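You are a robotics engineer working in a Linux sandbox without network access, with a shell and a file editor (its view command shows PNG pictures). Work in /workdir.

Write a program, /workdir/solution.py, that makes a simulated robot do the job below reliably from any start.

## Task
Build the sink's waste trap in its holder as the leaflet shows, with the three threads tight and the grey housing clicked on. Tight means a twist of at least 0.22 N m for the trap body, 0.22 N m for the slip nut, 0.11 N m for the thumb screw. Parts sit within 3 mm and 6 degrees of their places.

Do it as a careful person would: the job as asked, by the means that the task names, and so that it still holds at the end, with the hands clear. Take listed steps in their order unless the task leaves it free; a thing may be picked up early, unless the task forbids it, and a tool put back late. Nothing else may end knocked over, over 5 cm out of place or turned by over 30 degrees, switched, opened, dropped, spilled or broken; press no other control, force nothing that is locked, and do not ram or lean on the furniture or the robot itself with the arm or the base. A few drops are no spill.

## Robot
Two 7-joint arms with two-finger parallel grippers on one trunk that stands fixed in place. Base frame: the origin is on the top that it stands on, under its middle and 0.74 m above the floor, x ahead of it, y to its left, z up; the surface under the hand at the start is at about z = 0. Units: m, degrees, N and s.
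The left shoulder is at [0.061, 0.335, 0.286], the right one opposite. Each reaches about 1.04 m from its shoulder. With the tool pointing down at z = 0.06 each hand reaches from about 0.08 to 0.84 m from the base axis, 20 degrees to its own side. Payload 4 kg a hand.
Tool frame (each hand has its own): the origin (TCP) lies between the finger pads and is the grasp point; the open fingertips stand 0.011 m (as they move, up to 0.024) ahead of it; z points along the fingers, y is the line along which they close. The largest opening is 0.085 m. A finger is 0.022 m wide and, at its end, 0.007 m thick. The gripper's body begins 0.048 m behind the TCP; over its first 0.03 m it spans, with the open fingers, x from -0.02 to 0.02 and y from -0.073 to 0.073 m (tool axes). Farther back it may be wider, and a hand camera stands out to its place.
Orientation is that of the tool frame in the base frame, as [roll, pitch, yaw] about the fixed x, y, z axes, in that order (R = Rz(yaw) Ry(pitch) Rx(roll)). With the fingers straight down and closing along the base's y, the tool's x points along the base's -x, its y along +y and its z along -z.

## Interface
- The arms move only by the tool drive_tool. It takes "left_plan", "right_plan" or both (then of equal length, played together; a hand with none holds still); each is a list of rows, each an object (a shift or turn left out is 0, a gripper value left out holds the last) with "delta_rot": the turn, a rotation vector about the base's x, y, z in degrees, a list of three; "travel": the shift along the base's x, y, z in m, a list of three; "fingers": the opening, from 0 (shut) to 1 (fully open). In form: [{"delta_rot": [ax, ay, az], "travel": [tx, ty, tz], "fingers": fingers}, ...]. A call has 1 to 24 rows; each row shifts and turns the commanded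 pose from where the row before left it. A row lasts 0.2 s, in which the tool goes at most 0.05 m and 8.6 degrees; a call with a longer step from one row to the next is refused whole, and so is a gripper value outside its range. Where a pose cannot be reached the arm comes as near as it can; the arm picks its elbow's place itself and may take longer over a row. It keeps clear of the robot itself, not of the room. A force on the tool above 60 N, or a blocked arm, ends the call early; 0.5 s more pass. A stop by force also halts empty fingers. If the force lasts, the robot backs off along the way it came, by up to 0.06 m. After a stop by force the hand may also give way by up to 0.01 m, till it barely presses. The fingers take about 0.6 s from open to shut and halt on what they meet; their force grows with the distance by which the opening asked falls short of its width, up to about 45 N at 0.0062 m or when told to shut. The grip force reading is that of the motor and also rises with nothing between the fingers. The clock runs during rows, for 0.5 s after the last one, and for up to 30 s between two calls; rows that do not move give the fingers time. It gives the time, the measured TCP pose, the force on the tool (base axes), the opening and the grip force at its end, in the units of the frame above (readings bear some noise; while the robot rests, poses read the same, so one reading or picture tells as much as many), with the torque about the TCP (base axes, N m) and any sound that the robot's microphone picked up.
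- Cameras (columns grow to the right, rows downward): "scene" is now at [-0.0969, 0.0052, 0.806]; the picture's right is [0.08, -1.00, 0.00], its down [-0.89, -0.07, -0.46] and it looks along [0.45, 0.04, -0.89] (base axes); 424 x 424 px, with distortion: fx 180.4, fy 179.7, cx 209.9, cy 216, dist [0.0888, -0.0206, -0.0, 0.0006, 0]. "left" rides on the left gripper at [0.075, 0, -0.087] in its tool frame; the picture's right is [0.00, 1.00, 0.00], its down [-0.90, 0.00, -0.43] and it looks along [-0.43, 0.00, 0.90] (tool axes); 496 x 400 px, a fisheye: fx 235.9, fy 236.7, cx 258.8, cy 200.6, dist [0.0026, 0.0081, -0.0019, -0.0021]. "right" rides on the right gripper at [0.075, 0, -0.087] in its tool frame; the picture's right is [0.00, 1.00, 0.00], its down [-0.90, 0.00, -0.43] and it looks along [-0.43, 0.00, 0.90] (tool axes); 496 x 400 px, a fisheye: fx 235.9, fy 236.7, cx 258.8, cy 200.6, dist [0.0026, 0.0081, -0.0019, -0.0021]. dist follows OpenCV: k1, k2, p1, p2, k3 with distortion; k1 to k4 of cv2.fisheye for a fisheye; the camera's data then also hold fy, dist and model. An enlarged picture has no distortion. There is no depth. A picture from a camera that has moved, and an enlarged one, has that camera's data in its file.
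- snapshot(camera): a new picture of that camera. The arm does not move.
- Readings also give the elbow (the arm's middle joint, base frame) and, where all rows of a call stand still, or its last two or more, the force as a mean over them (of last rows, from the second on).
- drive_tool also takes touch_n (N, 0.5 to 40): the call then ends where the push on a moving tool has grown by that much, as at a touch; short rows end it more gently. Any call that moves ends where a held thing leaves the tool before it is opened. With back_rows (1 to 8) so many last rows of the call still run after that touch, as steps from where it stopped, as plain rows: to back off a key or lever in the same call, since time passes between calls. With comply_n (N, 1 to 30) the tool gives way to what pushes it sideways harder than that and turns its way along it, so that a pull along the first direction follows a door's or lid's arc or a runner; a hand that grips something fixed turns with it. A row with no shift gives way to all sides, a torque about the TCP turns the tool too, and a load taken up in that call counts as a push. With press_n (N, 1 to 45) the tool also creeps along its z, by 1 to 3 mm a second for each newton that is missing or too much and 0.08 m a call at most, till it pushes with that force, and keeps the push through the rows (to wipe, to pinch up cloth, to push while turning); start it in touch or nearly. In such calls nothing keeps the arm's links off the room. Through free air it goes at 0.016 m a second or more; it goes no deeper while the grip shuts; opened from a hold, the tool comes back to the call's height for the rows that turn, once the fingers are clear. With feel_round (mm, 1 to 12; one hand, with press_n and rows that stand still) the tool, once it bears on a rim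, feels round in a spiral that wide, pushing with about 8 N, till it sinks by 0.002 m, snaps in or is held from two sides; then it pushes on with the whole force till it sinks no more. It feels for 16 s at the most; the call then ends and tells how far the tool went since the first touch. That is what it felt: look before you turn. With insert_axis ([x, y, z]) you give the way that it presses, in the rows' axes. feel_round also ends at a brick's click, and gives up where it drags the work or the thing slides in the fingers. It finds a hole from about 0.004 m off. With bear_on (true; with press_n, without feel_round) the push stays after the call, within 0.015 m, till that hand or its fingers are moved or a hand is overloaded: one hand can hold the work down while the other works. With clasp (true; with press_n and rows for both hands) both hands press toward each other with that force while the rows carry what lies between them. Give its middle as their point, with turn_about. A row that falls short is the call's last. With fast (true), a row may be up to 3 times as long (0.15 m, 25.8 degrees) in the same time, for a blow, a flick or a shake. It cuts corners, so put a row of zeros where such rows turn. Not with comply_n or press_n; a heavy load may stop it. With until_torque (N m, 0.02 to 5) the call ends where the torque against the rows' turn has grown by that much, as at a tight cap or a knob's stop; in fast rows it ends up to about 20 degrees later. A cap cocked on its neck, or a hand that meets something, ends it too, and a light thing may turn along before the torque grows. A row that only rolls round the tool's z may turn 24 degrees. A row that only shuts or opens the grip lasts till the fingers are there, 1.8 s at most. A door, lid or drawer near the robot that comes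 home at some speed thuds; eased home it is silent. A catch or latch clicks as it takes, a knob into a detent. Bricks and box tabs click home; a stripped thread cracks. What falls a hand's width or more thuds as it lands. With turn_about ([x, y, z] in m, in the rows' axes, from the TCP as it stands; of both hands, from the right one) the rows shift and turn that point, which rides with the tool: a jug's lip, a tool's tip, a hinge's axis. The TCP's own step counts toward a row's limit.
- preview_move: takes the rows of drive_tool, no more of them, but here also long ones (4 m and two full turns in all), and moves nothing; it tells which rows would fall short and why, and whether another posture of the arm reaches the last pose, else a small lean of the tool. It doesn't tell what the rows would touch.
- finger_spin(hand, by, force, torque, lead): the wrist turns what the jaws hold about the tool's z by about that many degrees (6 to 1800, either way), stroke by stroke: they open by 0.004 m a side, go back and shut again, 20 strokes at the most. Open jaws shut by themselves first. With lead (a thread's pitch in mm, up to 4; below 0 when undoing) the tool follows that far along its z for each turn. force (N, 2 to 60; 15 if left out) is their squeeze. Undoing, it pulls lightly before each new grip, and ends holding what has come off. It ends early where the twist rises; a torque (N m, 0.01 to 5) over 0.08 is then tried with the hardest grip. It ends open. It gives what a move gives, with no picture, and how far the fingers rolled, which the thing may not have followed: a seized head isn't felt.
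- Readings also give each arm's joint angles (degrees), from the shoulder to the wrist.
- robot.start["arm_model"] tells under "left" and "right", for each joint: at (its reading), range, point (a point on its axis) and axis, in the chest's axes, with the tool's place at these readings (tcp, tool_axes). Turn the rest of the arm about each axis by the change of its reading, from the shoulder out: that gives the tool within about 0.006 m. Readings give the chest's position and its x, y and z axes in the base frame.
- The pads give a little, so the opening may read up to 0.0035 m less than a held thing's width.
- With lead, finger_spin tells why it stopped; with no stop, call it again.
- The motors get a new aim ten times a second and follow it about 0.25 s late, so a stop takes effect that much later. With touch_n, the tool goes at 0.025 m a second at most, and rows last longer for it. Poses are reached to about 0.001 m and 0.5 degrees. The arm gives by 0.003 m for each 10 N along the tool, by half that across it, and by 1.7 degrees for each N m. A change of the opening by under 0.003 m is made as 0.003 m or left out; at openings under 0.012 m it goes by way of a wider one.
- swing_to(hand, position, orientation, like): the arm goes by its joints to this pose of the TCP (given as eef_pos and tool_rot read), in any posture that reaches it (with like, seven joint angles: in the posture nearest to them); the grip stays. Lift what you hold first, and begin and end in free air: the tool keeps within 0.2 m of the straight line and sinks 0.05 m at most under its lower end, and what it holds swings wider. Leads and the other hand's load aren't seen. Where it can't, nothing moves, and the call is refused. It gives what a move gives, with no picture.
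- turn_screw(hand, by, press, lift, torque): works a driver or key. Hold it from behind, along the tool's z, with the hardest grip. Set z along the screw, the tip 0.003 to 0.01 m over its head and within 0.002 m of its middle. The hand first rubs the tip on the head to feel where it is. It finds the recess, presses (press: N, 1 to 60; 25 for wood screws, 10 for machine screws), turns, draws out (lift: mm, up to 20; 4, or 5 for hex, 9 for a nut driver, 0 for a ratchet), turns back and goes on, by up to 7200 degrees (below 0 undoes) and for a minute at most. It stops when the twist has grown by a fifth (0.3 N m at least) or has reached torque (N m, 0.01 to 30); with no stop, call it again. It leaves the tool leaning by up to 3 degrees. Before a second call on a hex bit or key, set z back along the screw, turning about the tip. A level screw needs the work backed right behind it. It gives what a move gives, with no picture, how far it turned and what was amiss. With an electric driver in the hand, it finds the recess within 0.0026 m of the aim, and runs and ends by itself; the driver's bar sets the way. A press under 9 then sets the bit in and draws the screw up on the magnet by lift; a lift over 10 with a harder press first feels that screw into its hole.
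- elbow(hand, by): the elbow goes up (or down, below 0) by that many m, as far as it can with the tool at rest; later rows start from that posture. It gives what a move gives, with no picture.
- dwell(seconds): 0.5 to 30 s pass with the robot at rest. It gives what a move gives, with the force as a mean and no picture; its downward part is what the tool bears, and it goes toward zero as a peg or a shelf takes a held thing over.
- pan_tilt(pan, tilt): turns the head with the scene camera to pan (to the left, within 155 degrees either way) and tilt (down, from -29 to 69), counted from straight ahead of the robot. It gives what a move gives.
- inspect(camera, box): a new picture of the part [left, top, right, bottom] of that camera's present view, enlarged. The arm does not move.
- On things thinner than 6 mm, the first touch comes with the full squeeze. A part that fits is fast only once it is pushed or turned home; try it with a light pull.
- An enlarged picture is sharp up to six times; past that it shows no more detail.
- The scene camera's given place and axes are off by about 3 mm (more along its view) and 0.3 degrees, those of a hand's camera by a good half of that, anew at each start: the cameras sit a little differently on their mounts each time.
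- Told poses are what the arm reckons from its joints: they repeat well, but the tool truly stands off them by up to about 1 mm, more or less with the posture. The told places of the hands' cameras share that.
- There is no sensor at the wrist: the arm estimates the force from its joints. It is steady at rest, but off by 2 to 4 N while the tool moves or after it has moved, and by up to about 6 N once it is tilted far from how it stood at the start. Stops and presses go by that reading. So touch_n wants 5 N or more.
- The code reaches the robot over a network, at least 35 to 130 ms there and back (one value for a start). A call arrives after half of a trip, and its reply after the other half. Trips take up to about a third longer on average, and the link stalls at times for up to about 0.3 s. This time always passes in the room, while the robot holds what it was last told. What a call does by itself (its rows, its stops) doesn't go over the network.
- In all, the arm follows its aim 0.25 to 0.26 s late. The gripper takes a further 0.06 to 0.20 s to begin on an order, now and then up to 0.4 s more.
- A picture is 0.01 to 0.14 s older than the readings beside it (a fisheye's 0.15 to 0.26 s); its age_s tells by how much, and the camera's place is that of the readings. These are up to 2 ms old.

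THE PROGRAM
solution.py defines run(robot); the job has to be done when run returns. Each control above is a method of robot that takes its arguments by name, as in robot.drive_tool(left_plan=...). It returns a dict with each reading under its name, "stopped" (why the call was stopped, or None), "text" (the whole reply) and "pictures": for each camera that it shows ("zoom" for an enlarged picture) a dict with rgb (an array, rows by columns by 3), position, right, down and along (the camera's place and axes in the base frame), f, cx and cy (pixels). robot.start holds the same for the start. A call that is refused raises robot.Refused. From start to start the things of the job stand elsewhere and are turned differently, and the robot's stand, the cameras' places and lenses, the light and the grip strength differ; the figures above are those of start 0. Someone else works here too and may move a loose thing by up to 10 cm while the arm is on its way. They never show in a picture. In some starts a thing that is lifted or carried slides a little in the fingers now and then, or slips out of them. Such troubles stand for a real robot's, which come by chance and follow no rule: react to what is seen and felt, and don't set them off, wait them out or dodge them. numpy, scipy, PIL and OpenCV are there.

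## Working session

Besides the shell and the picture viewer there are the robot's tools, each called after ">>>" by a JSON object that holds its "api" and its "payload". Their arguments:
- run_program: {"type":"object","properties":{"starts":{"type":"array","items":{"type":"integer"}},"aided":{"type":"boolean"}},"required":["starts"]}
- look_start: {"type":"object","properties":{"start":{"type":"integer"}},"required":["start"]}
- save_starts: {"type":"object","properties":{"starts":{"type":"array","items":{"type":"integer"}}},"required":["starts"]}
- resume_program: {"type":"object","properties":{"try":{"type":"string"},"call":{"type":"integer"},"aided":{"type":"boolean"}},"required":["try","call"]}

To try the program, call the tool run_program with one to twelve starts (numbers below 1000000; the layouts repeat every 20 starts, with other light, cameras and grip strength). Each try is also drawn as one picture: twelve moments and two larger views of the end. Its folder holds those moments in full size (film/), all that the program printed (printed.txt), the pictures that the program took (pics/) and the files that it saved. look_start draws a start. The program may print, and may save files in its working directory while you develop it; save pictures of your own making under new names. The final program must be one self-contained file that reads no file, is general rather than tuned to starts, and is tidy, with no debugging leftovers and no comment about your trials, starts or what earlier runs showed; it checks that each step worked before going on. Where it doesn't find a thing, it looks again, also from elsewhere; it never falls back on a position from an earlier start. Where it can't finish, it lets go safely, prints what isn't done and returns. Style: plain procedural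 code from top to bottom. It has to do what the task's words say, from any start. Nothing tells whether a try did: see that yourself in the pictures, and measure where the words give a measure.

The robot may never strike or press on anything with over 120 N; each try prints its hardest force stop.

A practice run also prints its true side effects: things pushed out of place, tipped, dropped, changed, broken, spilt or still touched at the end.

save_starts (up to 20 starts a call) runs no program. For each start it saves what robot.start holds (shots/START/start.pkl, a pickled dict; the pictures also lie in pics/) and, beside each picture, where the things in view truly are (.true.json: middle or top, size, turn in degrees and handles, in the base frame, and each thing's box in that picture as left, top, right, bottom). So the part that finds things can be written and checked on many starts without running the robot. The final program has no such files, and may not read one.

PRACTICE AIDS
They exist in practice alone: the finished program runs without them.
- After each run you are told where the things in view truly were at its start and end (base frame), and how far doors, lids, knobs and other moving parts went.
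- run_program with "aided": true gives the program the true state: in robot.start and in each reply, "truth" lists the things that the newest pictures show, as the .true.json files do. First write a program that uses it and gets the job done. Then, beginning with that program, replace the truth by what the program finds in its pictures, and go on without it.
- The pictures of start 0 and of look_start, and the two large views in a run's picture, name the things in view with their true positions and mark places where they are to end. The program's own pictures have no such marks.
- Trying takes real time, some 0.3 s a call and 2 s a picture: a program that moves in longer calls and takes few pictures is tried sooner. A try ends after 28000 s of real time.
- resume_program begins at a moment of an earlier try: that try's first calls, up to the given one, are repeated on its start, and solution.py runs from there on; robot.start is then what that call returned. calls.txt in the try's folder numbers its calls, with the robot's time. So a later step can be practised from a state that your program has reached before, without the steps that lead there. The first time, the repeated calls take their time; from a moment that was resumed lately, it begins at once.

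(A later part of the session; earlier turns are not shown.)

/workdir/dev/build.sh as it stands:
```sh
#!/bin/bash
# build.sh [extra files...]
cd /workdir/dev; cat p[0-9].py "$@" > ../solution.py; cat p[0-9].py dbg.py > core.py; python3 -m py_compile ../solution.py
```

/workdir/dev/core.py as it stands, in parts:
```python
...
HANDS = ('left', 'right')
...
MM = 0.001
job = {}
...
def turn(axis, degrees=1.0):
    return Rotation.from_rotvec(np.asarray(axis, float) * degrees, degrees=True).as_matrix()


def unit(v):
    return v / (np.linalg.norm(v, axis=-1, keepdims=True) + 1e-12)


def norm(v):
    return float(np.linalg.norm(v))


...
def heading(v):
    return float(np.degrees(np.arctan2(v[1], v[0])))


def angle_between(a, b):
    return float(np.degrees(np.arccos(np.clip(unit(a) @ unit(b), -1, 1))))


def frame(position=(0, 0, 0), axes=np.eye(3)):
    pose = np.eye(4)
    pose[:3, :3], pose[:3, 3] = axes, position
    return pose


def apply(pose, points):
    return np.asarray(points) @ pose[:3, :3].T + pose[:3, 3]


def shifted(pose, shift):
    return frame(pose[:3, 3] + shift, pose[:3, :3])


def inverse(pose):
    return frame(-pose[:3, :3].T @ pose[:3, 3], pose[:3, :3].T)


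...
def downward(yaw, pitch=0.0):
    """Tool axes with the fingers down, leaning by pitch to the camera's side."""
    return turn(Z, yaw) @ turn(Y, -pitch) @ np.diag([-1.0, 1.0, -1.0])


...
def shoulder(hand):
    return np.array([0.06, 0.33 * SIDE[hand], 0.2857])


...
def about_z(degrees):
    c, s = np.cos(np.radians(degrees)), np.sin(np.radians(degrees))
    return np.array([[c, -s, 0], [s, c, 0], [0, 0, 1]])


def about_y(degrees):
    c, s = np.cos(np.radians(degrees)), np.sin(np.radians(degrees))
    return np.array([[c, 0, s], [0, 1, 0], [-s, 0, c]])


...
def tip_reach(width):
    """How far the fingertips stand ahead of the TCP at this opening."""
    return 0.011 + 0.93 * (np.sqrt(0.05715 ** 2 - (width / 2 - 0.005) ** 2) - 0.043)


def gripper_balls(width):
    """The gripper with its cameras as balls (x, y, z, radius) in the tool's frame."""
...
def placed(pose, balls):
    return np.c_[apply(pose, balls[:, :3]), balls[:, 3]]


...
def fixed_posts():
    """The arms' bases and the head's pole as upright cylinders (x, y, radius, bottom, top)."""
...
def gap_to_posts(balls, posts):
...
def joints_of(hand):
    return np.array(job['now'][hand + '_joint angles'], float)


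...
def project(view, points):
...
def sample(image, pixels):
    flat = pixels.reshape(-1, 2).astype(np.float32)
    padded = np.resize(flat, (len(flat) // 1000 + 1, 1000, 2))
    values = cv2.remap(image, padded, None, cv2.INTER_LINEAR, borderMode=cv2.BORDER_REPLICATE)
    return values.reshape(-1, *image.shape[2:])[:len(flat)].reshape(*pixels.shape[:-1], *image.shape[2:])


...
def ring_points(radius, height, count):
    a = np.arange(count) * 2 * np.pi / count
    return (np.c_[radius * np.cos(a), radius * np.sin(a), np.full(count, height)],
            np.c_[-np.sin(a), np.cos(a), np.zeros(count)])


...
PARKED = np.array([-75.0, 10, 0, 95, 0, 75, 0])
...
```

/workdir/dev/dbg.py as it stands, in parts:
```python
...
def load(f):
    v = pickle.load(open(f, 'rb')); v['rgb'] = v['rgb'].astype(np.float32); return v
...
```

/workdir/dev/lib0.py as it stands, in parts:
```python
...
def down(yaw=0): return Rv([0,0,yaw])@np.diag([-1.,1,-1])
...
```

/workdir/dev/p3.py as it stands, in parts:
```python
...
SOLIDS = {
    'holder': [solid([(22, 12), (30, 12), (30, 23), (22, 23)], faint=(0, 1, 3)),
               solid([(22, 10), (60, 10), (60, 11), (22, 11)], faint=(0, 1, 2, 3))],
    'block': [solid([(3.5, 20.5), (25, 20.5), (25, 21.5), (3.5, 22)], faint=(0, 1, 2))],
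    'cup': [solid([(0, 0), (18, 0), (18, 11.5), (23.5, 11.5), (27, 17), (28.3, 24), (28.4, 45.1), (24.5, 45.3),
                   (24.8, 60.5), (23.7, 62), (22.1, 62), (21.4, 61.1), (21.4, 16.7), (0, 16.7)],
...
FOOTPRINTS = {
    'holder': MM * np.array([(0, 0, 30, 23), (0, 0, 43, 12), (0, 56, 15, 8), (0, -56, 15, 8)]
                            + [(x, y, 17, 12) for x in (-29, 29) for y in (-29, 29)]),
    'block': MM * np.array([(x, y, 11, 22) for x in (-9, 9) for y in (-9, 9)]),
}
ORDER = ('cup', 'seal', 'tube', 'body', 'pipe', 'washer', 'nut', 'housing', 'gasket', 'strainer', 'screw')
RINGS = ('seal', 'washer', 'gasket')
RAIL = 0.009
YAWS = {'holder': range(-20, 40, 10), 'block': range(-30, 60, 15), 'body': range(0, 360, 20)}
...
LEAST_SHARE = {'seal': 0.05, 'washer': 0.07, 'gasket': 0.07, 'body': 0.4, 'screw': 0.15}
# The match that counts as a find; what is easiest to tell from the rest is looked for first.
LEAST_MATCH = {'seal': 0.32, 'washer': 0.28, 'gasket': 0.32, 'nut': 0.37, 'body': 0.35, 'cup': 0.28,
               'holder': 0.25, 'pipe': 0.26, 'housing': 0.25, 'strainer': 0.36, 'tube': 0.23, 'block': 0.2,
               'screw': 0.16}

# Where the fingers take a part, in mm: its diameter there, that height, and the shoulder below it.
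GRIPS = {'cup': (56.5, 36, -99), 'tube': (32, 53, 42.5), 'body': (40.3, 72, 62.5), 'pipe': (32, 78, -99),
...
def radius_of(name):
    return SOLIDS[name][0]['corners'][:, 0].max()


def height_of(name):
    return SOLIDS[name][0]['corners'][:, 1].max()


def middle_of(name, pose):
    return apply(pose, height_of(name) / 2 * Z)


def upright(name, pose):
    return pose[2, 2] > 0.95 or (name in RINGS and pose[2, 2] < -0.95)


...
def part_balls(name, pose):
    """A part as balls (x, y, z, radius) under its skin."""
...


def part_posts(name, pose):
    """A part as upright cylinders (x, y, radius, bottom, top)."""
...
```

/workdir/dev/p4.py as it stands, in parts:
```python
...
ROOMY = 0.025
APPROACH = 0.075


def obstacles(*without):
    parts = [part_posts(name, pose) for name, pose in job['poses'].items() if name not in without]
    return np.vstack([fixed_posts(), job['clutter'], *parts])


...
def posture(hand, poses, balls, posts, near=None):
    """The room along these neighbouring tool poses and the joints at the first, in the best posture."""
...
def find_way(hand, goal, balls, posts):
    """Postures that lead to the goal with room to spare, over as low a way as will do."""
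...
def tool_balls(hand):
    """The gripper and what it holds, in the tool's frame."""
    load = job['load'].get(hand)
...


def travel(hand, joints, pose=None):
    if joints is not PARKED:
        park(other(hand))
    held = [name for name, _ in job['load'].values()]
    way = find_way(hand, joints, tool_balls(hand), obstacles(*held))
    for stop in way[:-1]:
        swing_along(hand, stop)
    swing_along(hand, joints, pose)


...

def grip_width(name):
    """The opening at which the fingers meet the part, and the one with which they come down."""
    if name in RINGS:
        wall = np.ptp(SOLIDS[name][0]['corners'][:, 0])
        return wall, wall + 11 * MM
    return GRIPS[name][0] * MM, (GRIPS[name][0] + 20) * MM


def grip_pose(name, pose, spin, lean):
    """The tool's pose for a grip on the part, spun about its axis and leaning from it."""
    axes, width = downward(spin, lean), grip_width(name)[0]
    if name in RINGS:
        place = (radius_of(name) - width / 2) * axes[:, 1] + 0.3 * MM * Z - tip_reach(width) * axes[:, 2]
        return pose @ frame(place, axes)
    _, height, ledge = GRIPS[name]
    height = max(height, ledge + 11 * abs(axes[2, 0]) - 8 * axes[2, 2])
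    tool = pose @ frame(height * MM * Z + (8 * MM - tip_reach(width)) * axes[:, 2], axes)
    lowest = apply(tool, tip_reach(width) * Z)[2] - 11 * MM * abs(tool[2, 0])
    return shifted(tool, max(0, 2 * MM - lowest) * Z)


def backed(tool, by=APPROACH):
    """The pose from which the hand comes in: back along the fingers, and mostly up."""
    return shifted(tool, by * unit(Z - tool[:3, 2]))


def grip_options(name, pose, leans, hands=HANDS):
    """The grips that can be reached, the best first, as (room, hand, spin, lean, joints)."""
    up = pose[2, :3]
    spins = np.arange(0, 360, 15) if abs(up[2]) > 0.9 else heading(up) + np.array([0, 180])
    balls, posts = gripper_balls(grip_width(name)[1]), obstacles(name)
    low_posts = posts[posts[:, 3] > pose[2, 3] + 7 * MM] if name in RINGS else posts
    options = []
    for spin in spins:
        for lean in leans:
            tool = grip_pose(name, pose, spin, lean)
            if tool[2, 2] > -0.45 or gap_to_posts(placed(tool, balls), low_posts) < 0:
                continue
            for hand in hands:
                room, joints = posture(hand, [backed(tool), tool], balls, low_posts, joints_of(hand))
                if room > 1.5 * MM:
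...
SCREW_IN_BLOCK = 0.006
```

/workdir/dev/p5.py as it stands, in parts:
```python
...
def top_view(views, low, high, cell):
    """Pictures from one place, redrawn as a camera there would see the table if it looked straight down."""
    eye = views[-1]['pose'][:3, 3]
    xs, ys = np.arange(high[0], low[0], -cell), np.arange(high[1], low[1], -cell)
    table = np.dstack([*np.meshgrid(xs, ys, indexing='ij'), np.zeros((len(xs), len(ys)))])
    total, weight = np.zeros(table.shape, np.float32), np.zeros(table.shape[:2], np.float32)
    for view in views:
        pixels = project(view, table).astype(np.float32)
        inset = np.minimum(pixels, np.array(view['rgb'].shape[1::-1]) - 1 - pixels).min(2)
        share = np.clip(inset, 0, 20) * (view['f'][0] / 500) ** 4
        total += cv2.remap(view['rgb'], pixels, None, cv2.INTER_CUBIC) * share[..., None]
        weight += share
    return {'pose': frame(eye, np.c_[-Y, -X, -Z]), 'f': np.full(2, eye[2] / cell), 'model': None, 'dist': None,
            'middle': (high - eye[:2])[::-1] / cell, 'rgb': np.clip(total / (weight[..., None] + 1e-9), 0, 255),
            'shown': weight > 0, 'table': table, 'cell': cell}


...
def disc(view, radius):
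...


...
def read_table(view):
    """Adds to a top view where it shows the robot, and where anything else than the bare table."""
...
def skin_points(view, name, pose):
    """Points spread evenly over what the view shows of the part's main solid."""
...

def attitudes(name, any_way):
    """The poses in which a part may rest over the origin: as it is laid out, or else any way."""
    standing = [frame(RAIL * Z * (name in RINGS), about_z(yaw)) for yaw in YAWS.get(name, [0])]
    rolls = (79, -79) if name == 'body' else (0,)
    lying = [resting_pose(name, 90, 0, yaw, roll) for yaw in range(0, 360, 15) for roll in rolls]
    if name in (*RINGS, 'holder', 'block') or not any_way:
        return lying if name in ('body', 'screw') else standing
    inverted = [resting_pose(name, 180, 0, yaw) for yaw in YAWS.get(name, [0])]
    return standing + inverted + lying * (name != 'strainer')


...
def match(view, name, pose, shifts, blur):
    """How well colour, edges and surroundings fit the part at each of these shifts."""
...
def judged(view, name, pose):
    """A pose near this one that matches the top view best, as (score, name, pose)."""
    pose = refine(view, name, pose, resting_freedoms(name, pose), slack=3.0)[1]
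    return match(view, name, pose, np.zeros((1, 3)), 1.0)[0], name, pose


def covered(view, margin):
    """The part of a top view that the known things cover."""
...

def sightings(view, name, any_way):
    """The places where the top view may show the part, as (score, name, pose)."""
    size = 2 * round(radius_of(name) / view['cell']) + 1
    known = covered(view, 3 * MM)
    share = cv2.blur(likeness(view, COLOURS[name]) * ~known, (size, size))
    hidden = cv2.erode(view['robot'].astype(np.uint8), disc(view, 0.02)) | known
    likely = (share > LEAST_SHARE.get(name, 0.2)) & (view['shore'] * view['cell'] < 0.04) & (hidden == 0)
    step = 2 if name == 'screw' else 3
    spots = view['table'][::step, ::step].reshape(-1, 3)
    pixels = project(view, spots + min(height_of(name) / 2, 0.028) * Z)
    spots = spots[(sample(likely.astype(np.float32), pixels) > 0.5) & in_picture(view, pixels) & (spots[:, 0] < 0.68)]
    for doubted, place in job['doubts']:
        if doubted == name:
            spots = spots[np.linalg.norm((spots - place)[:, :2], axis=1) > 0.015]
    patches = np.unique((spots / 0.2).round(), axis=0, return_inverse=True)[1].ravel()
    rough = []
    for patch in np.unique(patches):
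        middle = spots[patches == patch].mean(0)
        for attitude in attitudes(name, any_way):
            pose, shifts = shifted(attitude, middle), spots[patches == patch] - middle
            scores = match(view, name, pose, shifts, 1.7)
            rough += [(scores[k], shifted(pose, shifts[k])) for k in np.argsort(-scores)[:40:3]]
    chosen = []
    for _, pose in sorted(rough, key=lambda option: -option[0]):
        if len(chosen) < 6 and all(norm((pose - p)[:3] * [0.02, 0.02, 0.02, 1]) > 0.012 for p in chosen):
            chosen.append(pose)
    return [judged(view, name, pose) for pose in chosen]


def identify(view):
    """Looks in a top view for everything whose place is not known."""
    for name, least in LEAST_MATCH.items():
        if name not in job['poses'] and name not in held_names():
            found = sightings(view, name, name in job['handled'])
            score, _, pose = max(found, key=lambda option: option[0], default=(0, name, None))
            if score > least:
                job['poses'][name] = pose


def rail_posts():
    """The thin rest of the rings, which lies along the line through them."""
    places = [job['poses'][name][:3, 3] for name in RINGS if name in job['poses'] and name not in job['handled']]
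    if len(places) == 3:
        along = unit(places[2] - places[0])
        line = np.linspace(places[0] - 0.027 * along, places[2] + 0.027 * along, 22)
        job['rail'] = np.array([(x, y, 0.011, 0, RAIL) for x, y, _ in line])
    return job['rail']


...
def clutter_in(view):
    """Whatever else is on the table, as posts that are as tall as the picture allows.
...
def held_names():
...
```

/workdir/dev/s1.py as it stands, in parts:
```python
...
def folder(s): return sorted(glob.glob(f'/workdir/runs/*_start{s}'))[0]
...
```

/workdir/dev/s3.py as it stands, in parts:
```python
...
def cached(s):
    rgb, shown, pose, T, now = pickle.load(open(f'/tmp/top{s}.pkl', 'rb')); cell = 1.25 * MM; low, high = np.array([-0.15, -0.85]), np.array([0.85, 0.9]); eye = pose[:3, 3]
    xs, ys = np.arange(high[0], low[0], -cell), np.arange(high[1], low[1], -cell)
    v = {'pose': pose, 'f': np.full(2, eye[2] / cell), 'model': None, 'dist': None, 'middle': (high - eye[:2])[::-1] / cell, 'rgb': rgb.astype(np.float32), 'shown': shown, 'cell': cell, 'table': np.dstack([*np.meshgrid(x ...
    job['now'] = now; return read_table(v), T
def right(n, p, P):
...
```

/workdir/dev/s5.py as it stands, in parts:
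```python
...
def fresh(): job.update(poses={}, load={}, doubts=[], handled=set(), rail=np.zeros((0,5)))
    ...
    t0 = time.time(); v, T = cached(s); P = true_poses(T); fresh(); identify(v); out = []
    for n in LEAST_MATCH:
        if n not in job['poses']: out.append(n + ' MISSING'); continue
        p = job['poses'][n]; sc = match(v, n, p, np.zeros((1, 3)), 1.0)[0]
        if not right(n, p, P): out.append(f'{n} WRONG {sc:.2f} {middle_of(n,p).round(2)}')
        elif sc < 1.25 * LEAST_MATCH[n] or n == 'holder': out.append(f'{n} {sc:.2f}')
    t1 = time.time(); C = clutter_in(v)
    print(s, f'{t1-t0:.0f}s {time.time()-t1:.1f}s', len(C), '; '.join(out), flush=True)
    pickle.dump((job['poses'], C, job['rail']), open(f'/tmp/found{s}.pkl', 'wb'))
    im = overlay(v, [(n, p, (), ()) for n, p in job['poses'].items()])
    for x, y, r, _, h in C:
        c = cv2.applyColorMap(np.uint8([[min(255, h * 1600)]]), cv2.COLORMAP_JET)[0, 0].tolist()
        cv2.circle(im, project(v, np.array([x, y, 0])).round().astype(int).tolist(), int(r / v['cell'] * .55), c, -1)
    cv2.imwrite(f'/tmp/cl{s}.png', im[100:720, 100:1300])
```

View /tmp/m.png

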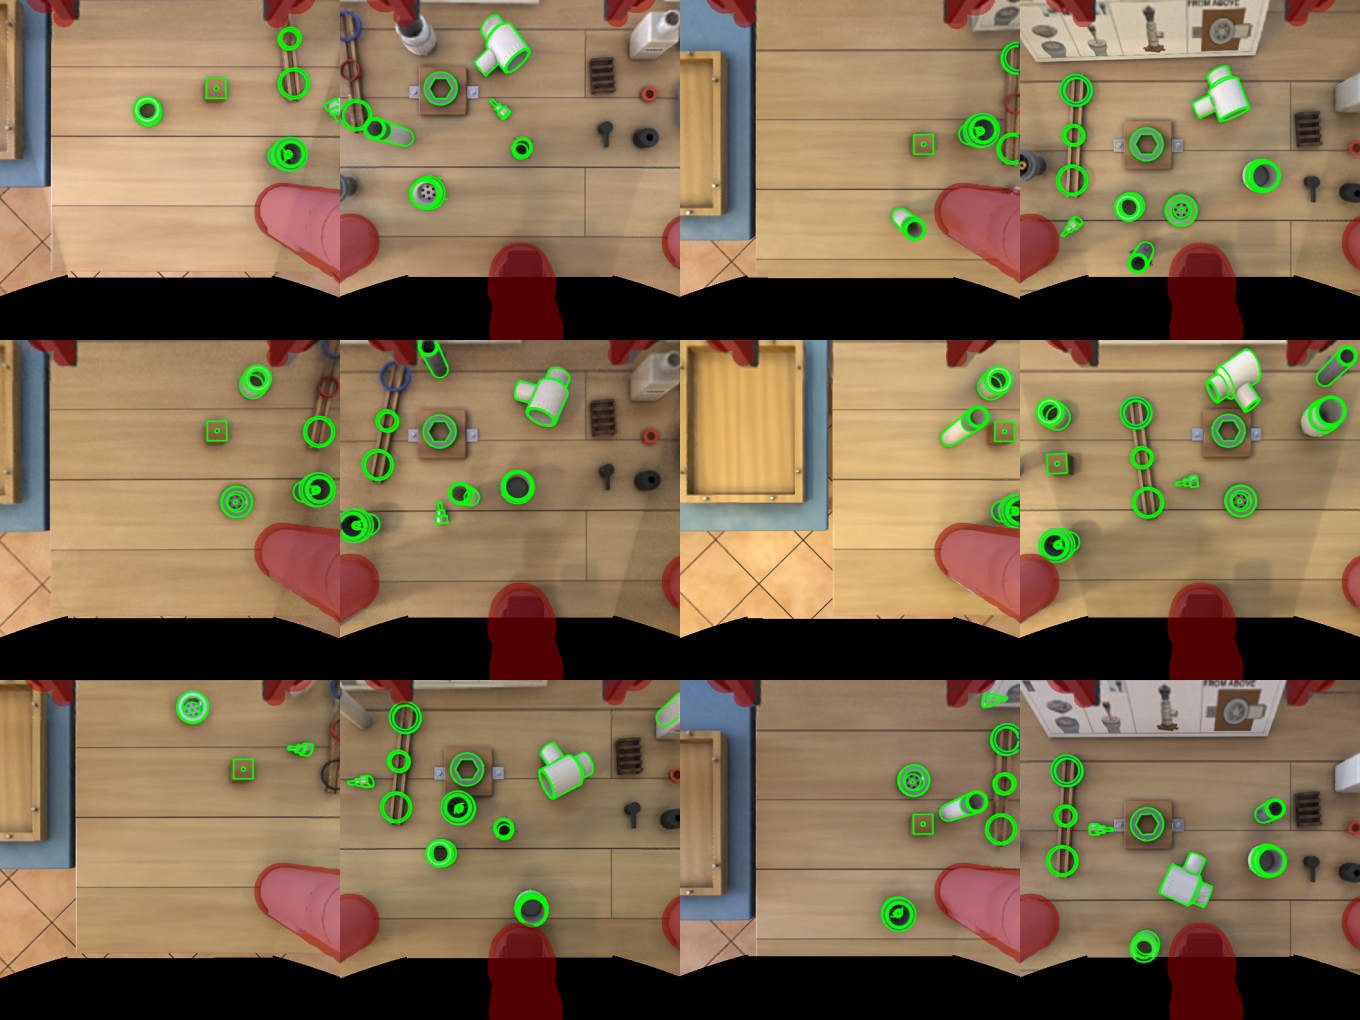

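```bash
cd /workdir/dev; python3 - <<'E'
s=open('p3.py').read()
a=s.index('# The match that counts'); b=s.index('}',a)+1
s=s[:a]+"""USUAL_MATCH = {'holder': 0.48, 'block': 0.38, 'cup': 0.5, 'seal': 0.6, 'tube': 0.4, 'body': 0.55, 'pipe': 0.46,
               'washer': 0.5, 'nut': 0.6, 'housing': 0.42, 'gasket': 0.6, 'strainer': 0.6, 'screw': 0.3}"""+s[b:]
open('p3.py','w').write(s)
s=open('p5.py').read()
a=s.index('def identify'); b=s.index('def rail_posts')
s=s[:a]+'''def identify(view):
    """Looks in a top view for everything whose place is not known; the surest finds come first."""
    for least, later in ((0.8, ['screw']), (0.56, [])):
        found = [option for name in missing() if name not in later for option in sightings(view, name)]
        for score, name, pose in sorted(found, key=lambda option: -option[0]):
            if score > least and name in missing() and share_under(view, covered(view, MM), name, pose) < 0.4:
                job['poses'][name] = pose


def share_under(view, mask, name, pose):
    return sample(mask.astype(np.float32), project(view, apply(pose, skin_points(view, name, pose)))).mean()


def missing():
    return [name for name in USUAL_MATCH if name not in job['poses'] and name not in held_names()]


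'''+s[b:]
s=s.replace("def sightings(view, name, any_way):","def sightings(view, name):").replace("attitudes(name, any_way):\n            pose","attitudes(name):\n            pose")
s=s.replace("def attitudes(name, any_way):","def attitudes(name):")
s=s.replace("""    standing = [frame(RAIL * Z * (name in RINGS), about_z(yaw)) for yaw in YAWS.get(name, [0])]
    rolls = (79, -79) if name == 'body' else (0,)
    lying = [resting_pose(name, 90, 0, yaw, roll) for yaw in range(0, 360, 15) for roll in rolls]
    if name in (*RINGS, 'holder', 'block') or not any_way:
        return lying if name in ('body', 'screw') else standing
""","""    if name in RINGS:
        return [frame(RAIL * Z * (name not in job['handled']))]
    standing = [frame(axes=about_z(yaw)) for yaw in YAWS.get(name, [0])]
    rolls = (79, -79) if name == 'body' else (0,)
    lying = [resting_pose(name, 90, 0, yaw, roll) for yaw in range(0, 360, 15) for roll in rolls]
    if name in FOOTPRINTS or name not in job['handled']:
        return lying if name in ('body', 'screw') else standing
""")
s=s.replace("return match(view, name, pose, np.zeros((1, 3)), 1.0)[0], name, pose","return match(view, name, pose, np.zeros((1, 3)), 1.0)[0] / USUAL_MATCH[name], name, pose")
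s=s.replace("""    hidden = cv2.erode(view['robot'].astype(np.uint8), disc(view, 0.02)) | known
""","""    hidden = cv2.erode(view['robot'].astype(np.uint8), disc(view, 0.025)) | known | ~view['sharp']
""")
s=s.replace("'shown': weight > 0,","'shown': weight > 0, 'sharp': weight > 5,")
open('p5.py','w').write(s)

s=open('p4.py').read()
a=s.index('def grip_width')
s=s[:a]+'''def grip_width(name):
    """The opening at which the fingers meet the part, and the one with which they come down."""
    if name in RINGS:
        wall = np.ptp(SOLIDS[name][0]['corners'][:, 0])
        return wall, wall + 11 * MM
    return GRIPS[name][0] * MM, (GRIPS[name][0] + 18) * MM


def grip_pose(name, pose, spin, lean):
    """The tool's pose for a grip on the part, spun about its axis and leaning from it."""
    axes, width = downward(spin, lean), grip_width(name)[0]
    if name in RINGS:
        place = (radius_of(name) - width / 2) * axes[:, 1] + 0.5 * MM * Z - tip_reach(width) * axes[:, 2]
        return pose @ frame(place, axes)
    _, deep, height, ledge = GRIPS[name]
    beyond = 8 if lean else height - deep
    height = max(height, ledge + 11 * abs(axes[2, 0]) - 8 * axes[2, 2]) if lean else height
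    tool = pose @ frame(height * MM * Z + (beyond * MM - tip_reach(width)) * axes[:, 2], axes)
    lowest = apply(tool, tip_reach(width) * Z)[2] - 11 * MM * abs(tool[2, 0])
    return shifted(tool, max(0, 2 * MM - lowest) * Z)


def backed(tool, by=APPROACH):
    """The pose from which the hand comes in: back along the fingers, and mostly up."""
    return shifted(tool, by * unit(Z - tool[:3, 2]))


def grip_options(name, pose, leans, hands=HANDS, posts=None):
    """The grips that can be reached, the best first, as (room, hand, spin, lean, joints)."""
    up = pose[2, :3]
    spins = np.arange(0, 360, 15) if abs(up[2]) > 0.9 else heading(up) + np.array([0, 180])
    balls = gripper_balls(grip_width(name)[1])
    posts = obstacles(name) if posts is None else posts
    if name in RINGS:
        posts = posts[posts[:, 4] > pose[2, 3] + 0.2 * MM]
    options = []
    for spin in spins:
        for lean in leans:
            tool = grip_pose(name, pose, spin, lean)
            if tool[2, 2] > -0.45 or gap_to_posts(placed(tool, balls), posts) < 0:
                continue
            way_in = [backed(tool), backed(tool, APPROACH / 2), tool]
            lifted = np.vstack([placed(way, part_balls(name, inverse(tool) @ pose)) for way in way_in[:2]])
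            if gap_to_posts(lifted, fixed_posts()) < 3 * MM:
                continue
            for hand in hands:
                room, joints = posture(hand, way_in, balls, posts, joints_of(hand))
                if room > 1.5 * MM:
                    options.append((room, hand, spin, lean, joints))
    return sorted(options, key=lambda option: -grip_merit(pose, *option))


def grip_merit(pose, room, hand, spin, lean, joints):
    stretch = norm((pose[:3, 3] - shoulder(hand))[:2])
    return room - 0.01 * abs(stretch - 0.35) - 1e-5 * abs(joints[6] - 90)


def site_posts():
    """The room that the finished trap needs, with the circle that its outlet sweeps."""
    x, y, _ = job['poses']['holder'][:3, 3]
    return np.array([(x, y, 0.03, 0, 0.225), (x, y, 0.066, 0.082, 0.122)])


def free_spots(near, *without):
    """Places in front of the robot where a part could be put down, the best first."""
    spots = np.array([(x, y, 0.0) for x in np.arange(0.17, 0.5, 0.02) for y in np.arange(-0.35, 0.56, 0.02)])
    posts = np.vstack([obstacles(*without), site_posts()])
    posts = posts[posts[:, 0] < 0.62]
    room = (np.hypot(spots[:, :1] - posts[:, 0], spots[:, 1:2] - posts[:, 1]) - posts[:, 2]).min(1)
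    merit = np.minimum(room, 0.09) - 0.05 * np.linalg.norm(spots - near, axis=1)
    chosen = []
    for k in np.argsort(-merit):
        if room[k] > 0.04 and all(norm(spots[k] - spot) > 0.07 for spot in chosen):
            chosen.append(spots[k])
    return chosen[:8]


def put_down_option(hand, name, held, targets, posts, rise=0.04, enough=0.9 * ROOMY):
    """The roomiest of these poses for a part that is held this way, as (room, pose, joints above it)."""
    balls = np.vstack([gripper_balls(grip_width(name)[1]), part_balls(name, held)])
    best = -1.0, None, None
    for target in targets:
        tool = target @ inverse(held)
        if tool[2, 2] > -0.3 or gap_to_posts(placed(tool, balls), posts) <= best[0]:
            continue
        room, joints = posture(hand, [shifted(tool, rise * Z), tool], balls, posts, joints_of(hand))
        room = min(room, posture(hand, [tool, backed(tool)], balls[:len(gripper_balls(0.05))], posts)[0])
        if room > best[0]:
            best = room, target, joints
        if room > enough:
            break
    return best


def resting_pose(name, attitude, spot, yaw, roll=0.0):
    """A part over a spot of the table: standing (0), lying (90) or upside down (180)."""
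    axes = about_z(yaw) @ about_y(attitude) @ about_z(roll)
    rise = radius_of(name) if attitude == 90 else height_of(name) / 2
    return frame(np.asarray(spot) + rise * Z - height_of(name) / 2 * axes[:, 2], axes)


def on_table(name, axes, spot):
    """The pose in which a part that is turned this way touches the table at a spot."""
    pose = frame(spot - height_of(name) / 2 * axes[:, 2], axes)
    rims = [apply(pose @ body['pose'], ring_points(r, z, 24)[0]) for body in SOLIDS[name] for r, z in body['corners']]
    return shifted(pose, -np.vstack(rims)[:, 2].min() * Z)


def setting_down(name, held):
    """The part's axes when it is put down: upright if the grip allows, or else as near to that as may be."""
    lean = angle_between(held[:3, 2], -Z)
    back = unit(-held[2, :3] * [1, 1, 0])
    attitude = 0 if lean < 72 else 90 if lean < 115 else 75
    return turn(np.cross(back, Z), attitude)


def plan_put_down(hand, name, held, near):
    """Where a part that is held this way can be put, as (room, pose, joints above it); the screw goes in its block."""
    axes = setting_down(name, held)
    turned = [about_z(yaw) @ axes for yaw in range(0, 360, 30)]
    if name == 'screw' and axes[2, 2] > 0.99:
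        hole = job['poses']['block'][:3, 3] + SCREW_IN_BLOCK * Z
        return put_down_option(hand, name, held, [frame(hole, a) for a in turned], obstacles(name, 'block'), 0.06)
    targets = [on_table(name, a, spot) for spot in free_spots(near, name) for a in turned]
    if 0 < attitude_of(targets[0]) < 180:
        targets = sorted(targets, key=lambda target: abs(target[0, 2]) > 0.6)
    return put_down_option(hand, name, held, targets, obstacles(name))


def attitude_of(pose):
    return 90 * round(angle_between(pose[:3, 2], Z) / 90)


def plan_regrip(name, posts=None):
    """A grip by which the part can be brought nearer to standing free, as (room, hand, spin, lean, joints)."""
    pose = job['poses'][name]
    choices = {0: [(0, 15, -15), (30, -30, 45, -45, 60, -60)],
               90: [(45, -45, 55, -55, 35, -35, 65, -65), (90, -90, 78, -78, 102, -102)],
               180: [(135, -135, 125, -125)]}
    best = 2 * MM, None
    for leans in choices[attitude_of(pose)]:
        for room, hand, spin, lean, joints in grip_options(name, pose, leans, posts=posts)[:6]:
            if room > best[0]:
                held = inverse(grip_pose(name, pose, spin, lean)) @ pose
                room = min(room, plan_put_down(hand, name, held, pose[:3, 3])[0])
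                best = max(best, (room, (room, hand, spin, lean, joints)), key=lambda option: option[0])
        if best[0] > 6 * MM:
            break
    return best[1]
'''
s=s.replace("return np.vstack([fixed_posts(), job['clutter'], *parts])","return np.vstack([fixed_posts(), job['clutter'], job['rail'], *parts])")
s=s.replace("""    held = [name for name, _ in job['load'].values()]
    way = find_way(hand, joints, tool_balls(hand), obstacles(*held))
""","""    way = find_way(hand, joints, tool_balls(hand), obstacles())
""")
s=s.replace("APPROACH = 0.075\n","APPROACH = 0.075\nSCREW_IN_BLOCK = 0.006\n")
open('p4.py','w').write(s)
s=open('p3.py').read()
a=s.index('# Where the fingers take'); b=s.index('}',a)+1
s=s[:a]+"""# Where the fingers take a part, in mm: its diameter there, the height of the fingertips in a grip
# from above, the height of a leaning grip, and the shoulder that such a grip must clear.
GRIPS = {'cup': (56.5, 20, 34, 0), 'tube': (32, 43.5, 53, 42.5), 'body': (40.3, 63.5, 72, 62.5),
         'pipe': (32, 58, 70, 0), 'nut': (50, 4, 13, 0), 'housing': (57.8, 24, 39, 0),
         'strainer': (58.8, 2.5, 10.5, 0), 'screw': (20.2, 26, 35, 0)}"""+s[b:]
open('p3.py','w').write(s)
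s=open('s3.py').read()
s=s.replace("'shown': shown,","'shown': shown, 'sharp': shown,")
open('s3.py','w').write(s)
s=open('s5.py').read()
s=s.replace("for n in LEAST_MATCH:","for n in USUAL_MATCH:").replace("[0]\n        if not right","[0] / USUAL_MATCH[n]\n        if not right").replace("elif sc < 1.25 * LEAST_MATCH[n] or n == 'holder'","elif sc < .72")
s=s.replace("    t1 = time.time(); C = clutter_in(v)\n","""    t1 = time.time(); C = clutter_in(v)
    for k, spot in enumerate([(0.14, 0.55), (0.2, 0.02)]):
        if missing():
            D = folder(s); vs = [load(f'{D}/hand{k}.pkl'), load(f'{D}/handz{k}.pkl')]; now = job['now']; job['now'] = vs[0]['now']; was = missing()
            hv = read_table(top_view(vs, np.array(spot) - .33, np.array(spot) + .33, 1.25 * MM)); identify(hv); job['now'] = now
            out += [f'hand{k}: {n} {right(n, job["poses"][n], P)}' for n in was if n in job['poses']]; C = clutter_in(v)
""")
open('s5.py','w').write(s)
E
./build.sh dbg.py e28.py; export OMP_NUM_THREADS=1; python3 s5.py $(seq 100 109) > /tmp/a.txt 2>&1 & python3 s5.py $(seq 110 119) > /tmp/b.txt 2>&1; wait; cat /tmp/a.txt /tmp/b.txt
```

```text
100 20s 0.3s 1887 
101 27s 1.0s 2112 nut MISSING; hand0: nut True
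102 28s 1.7s 2271 tube 0.67; pipe MISSING; strainer 0.67; hand1: pipe True
103 26s 0.3s 2226 screw 0.66
104 28s 0.3s 2272 
105 30s 0.9s 2176 pipe MISSING; hand0: pipe True
106 39s 0.3s 1952 holder 0.67
107 25s 0.9s 2107 strainer MISSING; hand0: strainer True
108 22s 1.5s 2376 tube WRONG 0.96 [ 0.43 -0.11  0.03]; pipe MISSING
109 32s 2.5s 2332 pipe MISSING; screw MISSING; hand0: pipe True; hand1: screw True
110 24s 0.3s 2250 
111 26s 0.3s 2113 
112 28s 2.4s 2119 cup MISSING; housing MISSING; hand1: cup True; hand1: housing True
113 26s 0.3s 2124 
114 23s 0.3s 2355 cup 0.65
115 24s 0.3s 2162 
116 20s 0.3s 2207 screw 0.70
117 22s 0.3s 2120 
118 30s 0.3s 2179 block 0.63; housing 0.64
119 21s 0.3s 2039 strainer 0.66
```

```bash
cd /workdir/dev; python3 - <<'E'
s=open('p5.py').read()
s=s.replace("""    for least, later in ((0.8, ['screw']), (0.56, [])):
""","""    for least, later in ((0.8, ['tube', 'screw']), (0.56, ['tube', 'screw']), (0.56, [])):
""")
open('p5.py','w').write(s)
E
cat > t3.py <<'E'
from s5 import *
def setup(s):
    P, C, R = pickle.load(open(f'/tmp/found{s}.pkl', 'rb')); fresh(); job.update(poses=P, clutter=C, rail=R, now={})
    for h in HANDS: job['now'][h + '_joint angles'] = PARKED.tolist()
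SEAT = {'cup': 12, 'seal': 57.3, 'tube': 37, 'body': 61, 'pipe': 97, 'washer': 143, 'nut': 129, 'housing': 175, 'gasket': 217.4, 'strainer': 213, 'screw': 199.5}
if __name__ == '__main__':
  for s in map(int, sys.argv[1:]):
    setup(s); out = []; t0 = time.time()
    for n in ORDER:
        p = job['poses'][n]; o = grip_options(n, p, (0,)) if upright(n, p) else []
        if not o:
            r = plan_regrip(n)
            if r:
                room, h, spin, lean, j = r; held = inverse(grip_pose(n, p, spin, lean)) @ p; tg = plan_put_down(h, n, held, p[:3, 3])[1]
                out.append(f'{n}:{h[0]}{room*1000:.0f} lean{lean}->{attitude_of(tg)}')
            else: out.append(f'{n}:FAIL')
        elif o[0][0] < 0.012: out.append(f'{n}:{o[0][1][0]}{o[0][0]*1000:.0f}')
        job['poses'][n] = frame(job['poses']['holder'][:3, 3] + SEAT[n] * MM * Z, about_z(-90))
    print(s, round(time.time() - t0, 1), ' '.join(out), flush=True)
E
./build.sh dbg.py e28.py; export OMP_NUM_THREADS=1; python3 s5.py 108 & python3 s5.py 102; wait;  python3 t3.py $(seq 100 109) > /tmp/a.txt 2>&1 & python3 t3.py $(seq 110 119) > /tmp/b.txt 2>&1; wait; cat /tmp/a.txt /tmp/b.txt
```

```text
108 22s 0.3s 2352 
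102 26s 1.8s 2271 tube 0.67; pipe MISSING; strainer 0.67; hand1: pipe True
100 4.1 body:r25 lean102->90 screw:r25 lean-55->0
101 3.3 body:l22 lean65->0 housing:r25 lean15->0 screw:l25 lean-55->0
102 3.9 body:r24 lean-65->0 screw:r16 lean-65->0
103 4.2 body:l25 lean-65->0 pipe:r9 nut:l16 lean15->0 strainer:r25 lean-15->0 screw:l25 lean-55->0
104 4.8 body:l17 lean-65->0 screw:r21 lean55->0
105 4.8 body:r25 lean102->90 pipe:l25 lean60->0 screw:r8 lean-65->0
106 2.5 body:FAIL screw:l23 lean-55->0
107 4.8 body:r25 lean55->0 housing:r25 lean15->0 strainer:r14 lean15->0 screw:r21 lean-65->0
108 3.6 body:l12 lean-102->90 housing:r10 lean-15->0 screw:FAIL
109 4.8 body:l4 lean102->90 pipe:r25 lean-15->0 housing:r25 lean15->0 screw:r25 lean90->90
110 4.2 cup:l25 lean-15->0 body:r21 lean65->0 screw:l25 lean-65->0
111 3.1 body:r19 lean-45->0 screw:r25 lean-102->90
112 4.7 cup:l25 lean45->0 body:r25 lean90->90 housing:r10 screw:r25 lean78->90
113 4.2 body:l13 lean65->0 nut:r25 lean15->0 screw:r25 lean-55->0
114 3.8 body:r25 lean102->90 screw:r25 lean102->90
115 5.6 body:r14 lean65->0 nut:r16 lean45->0 screw:l13 lean55->0
116 3.2 body:l25 lean-65->0 screw:l22 lean-90->90
117 4.0 body:r25 lean-55->0 screw:l25 lean-65->0
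118 5.9 body:FAIL pipe:r25 lean-15->0 housing:l25 lean45->0 strainer:l23 lean15->0 screw:l12 lean35->0
119 3.9 body:l25 lean65->0 screw:l25 lean-65->0
```

```bash
cd /workdir/dev; cat > t4.py <<'E'
from t3 import *
def upto(s, name):
    setup(s)
    for n in ORDER[:ORDER.index(name)]: job['poses'][n] = frame(job['poses']['holder'][:3, 3] + SEAT[n] * MM * Z, about_z(-90))
for s, n in [a.split(':') for a in sys.argv[1:]]:
    upto(int(s), n); p = job['poses'][n]; print(s, n, middle_of(n, p).round(3), 'axis', round(heading(p[:3, 2])), 'holder', job['poses']['holder'][:2, 3].round(3))
    balls = gripper_balls(grip_width(n)[1]); posts = obstacles(n)
    for lean in (25, 35, 45, 55, 65, 90, 102):
      for sg in (1, -1):
        for spin in heading(p[2, :3]) + np.array([0, 180]):
            t = grip_pose(n, p, spin, lean * sg)
            if t[2, 2] > -.3: continue
            g = {k: gap_to_posts(placed(t, balls), v) for k, v in [('fix', fixed_posts()), ('clut', job['clutter']), ('rail', job['rail'])] + [(k, part_posts(k, q)) for k, q in job['poses'].items() if k != n]}
            k = min(g, key=g.get); way = [backed(t), t]
            print(f'   {lean*sg} {k} {g[k]*1000:.0f}', [(h[0], round(posture(h, way, balls, posts, PARKED)[0] * 1000)) for h in HANDS], 'down', [round(plan_put_down(h, n, inverse(t) @ p, p[:3, 3])[0] * 1000) for h in HANDS])
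E
OMP_NUM_THREADS=1 python3 t4.py 100:body 106:body 118:body 108:screw
```

```text
100 body [ 0.354 -0.241  0.028] axis -175 holder [ 0.355 -0.051]
   25 fix 28 [('l', -39), ('r', -1000)] down [25, 25]
   -25 fix 28 [('l', -39), ('r', -1000)] down [25, 25]
   35 rail 40 [('l', -44), ('r', -1000)] down [25, 25]
   -35 fix 34 [('l', -44), ('r', -1000)] down [25, 23]
   45 rail 40 [('l', -44), ('r', -1000)] down [25, 23]
   -45 rail 40 [('l', -44), ('r', -1000)] down [25, 25]
   55 fix 40 [('l', -27), ('r', -1000)] down [25, 25]
   -55 rail 40 [('l', -27), ('r', -1000)] down [25, 25]
   65 fix 40 [('l', 2), ('r', -1000)] down [25, 25]
   -65 rail 40 [('l', 2), ('r', -1000)] down [25, 25]
   90 clut 37 [('l', 25), ('r', 17)] down [25, 24]
   -90 clut 37 [('l', 25), ('r', 14)] down [25, 24]
   102 clut 30 [('l', 25), ('r', 25)] down [25, 25]
   -102 clut 30 [('l', 25), ('r', 21)] down [25, 25]
106 body [ 0.274 -0.041  0.028] axis -54 holder [ 0.352 -0.049]
   25 cup -15 [('l', -1000), ('r', -15)] down [25, 25]
   -25 cup -15 [('l', -1000), ('r', -21)] down [25, 25]
   35 cup -16 [('l', -1000), ('r', -16)] down [25, 25]
   -35 cup -16 [('l', -1000), ('r', -16)] down [25, 24]
   45 cup -16 [('l', -1000), ('r', -16)] down [25, 25]
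   -45 cup -16 [('l', -1000), ('r', -16)] down [25, 25]
   55 cup -20 [('l', -20), ('r', -20)] down [25, 25]
   -55 cup -20 [('l', -20), ('r', -20)] down [23, 25]
   65 tube -20 [('l', -20), ('r', -20)] down [25, 25]
   -65 tube -20 [('l', -20), ('r', -20)] down [25, 24]
   90 cup -12 [('l', -12), ('r', -12)] down [25, 24]
   -90 cup -12 [('l', -12), ('r', -12)] down [25, 24]
   102 cup -7 [('l', -7), ('r', -7)] down [23, 25]
   -102 cup -7 [('l', -7), ('r', -7)] down [25, 25]
118 body [0.137 0.029 0.028] axis -114 holder [0.252 0.101]
   25 fix -1 [('l', -82), ('r', -1000)] down [25, 25]
   -25 fix -1 [('l', -82), ('r', -1000)] down [25, 24]
   35 fix 2 [('l', -29), ('r', -1000)] down [25, 25]
   -35 fix 2 [('l', -29), ('r', -1000)] down [25, 23]
   45 fix -7 [('l', -9), ('r', -1000)] down [25, 25]
   -45 fix -7 [('l', -9), ('r', -1000)] down [23, 23]
   55 fix -16 [('l', -16), ('r', -1000)] down [25, 25]
   -55 fix -16 [('l', -16), ('r', -1000)] down [23, 25]
   65 fix -22 [('l', -22), ('r', -1000)] down [25, 24]
   -65 fix -22 [('l', -22), ('r', -1000)] down [25, 25]
   90 fix -14 [('l', -14), ('r', -14)] down [25, 25]
   -90 fix -14 [('l', -14), ('r', -14)] down [25, 25]
   102 fix -1 [('l', -1), ('r', -1)] down [25, 25]
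   -102 fix -1 [('l', -1), ('r', -1)] down [25, 25]
108 screw [0.067 0.068 0.01 ] axis -179 holder [ 0.344 -0.15 ]
   25 fix -32 [('l', -32), ('r', -32)] down [24, 25]
   -25 fix -32 [('l', -32), ('r', -32)] down [21, 25]
   35 fix -36 [('l', -36), ('r', -36)] down [25, 25]
   -35 fix -36 [('l', -36), ('r', -36)] down [21, 25]
   45 fix -39 [('l', -39), ('r', -39)] down [25, 23]
   -45 fix -39 [('l', -39), ('r', -39)] down [21, 23]
   55 fix -44 [('l', -44), ('r', -44)] down [21, 19]
   -55 fix -44 [('l', -44), ('r', -44)] down [21, 18]
   65 fix -36 [('l', -38), ('r', -38)] down [-4, -4]
   -65 fix -36 [('l', -38), ('r', -38)] down [25, 15]
   90 fix -19 [('l', -19), ('r', -19)] down [25, 25]
   -90 fix -19 [('l', -19), ('r', -19)] down [25, 25]
   102 fix -15 [('l', -15), ('r', -15)] down [23, 23]
   -102 fix -15 [('l', -15), ('r', -15)] down [25, 25]
```

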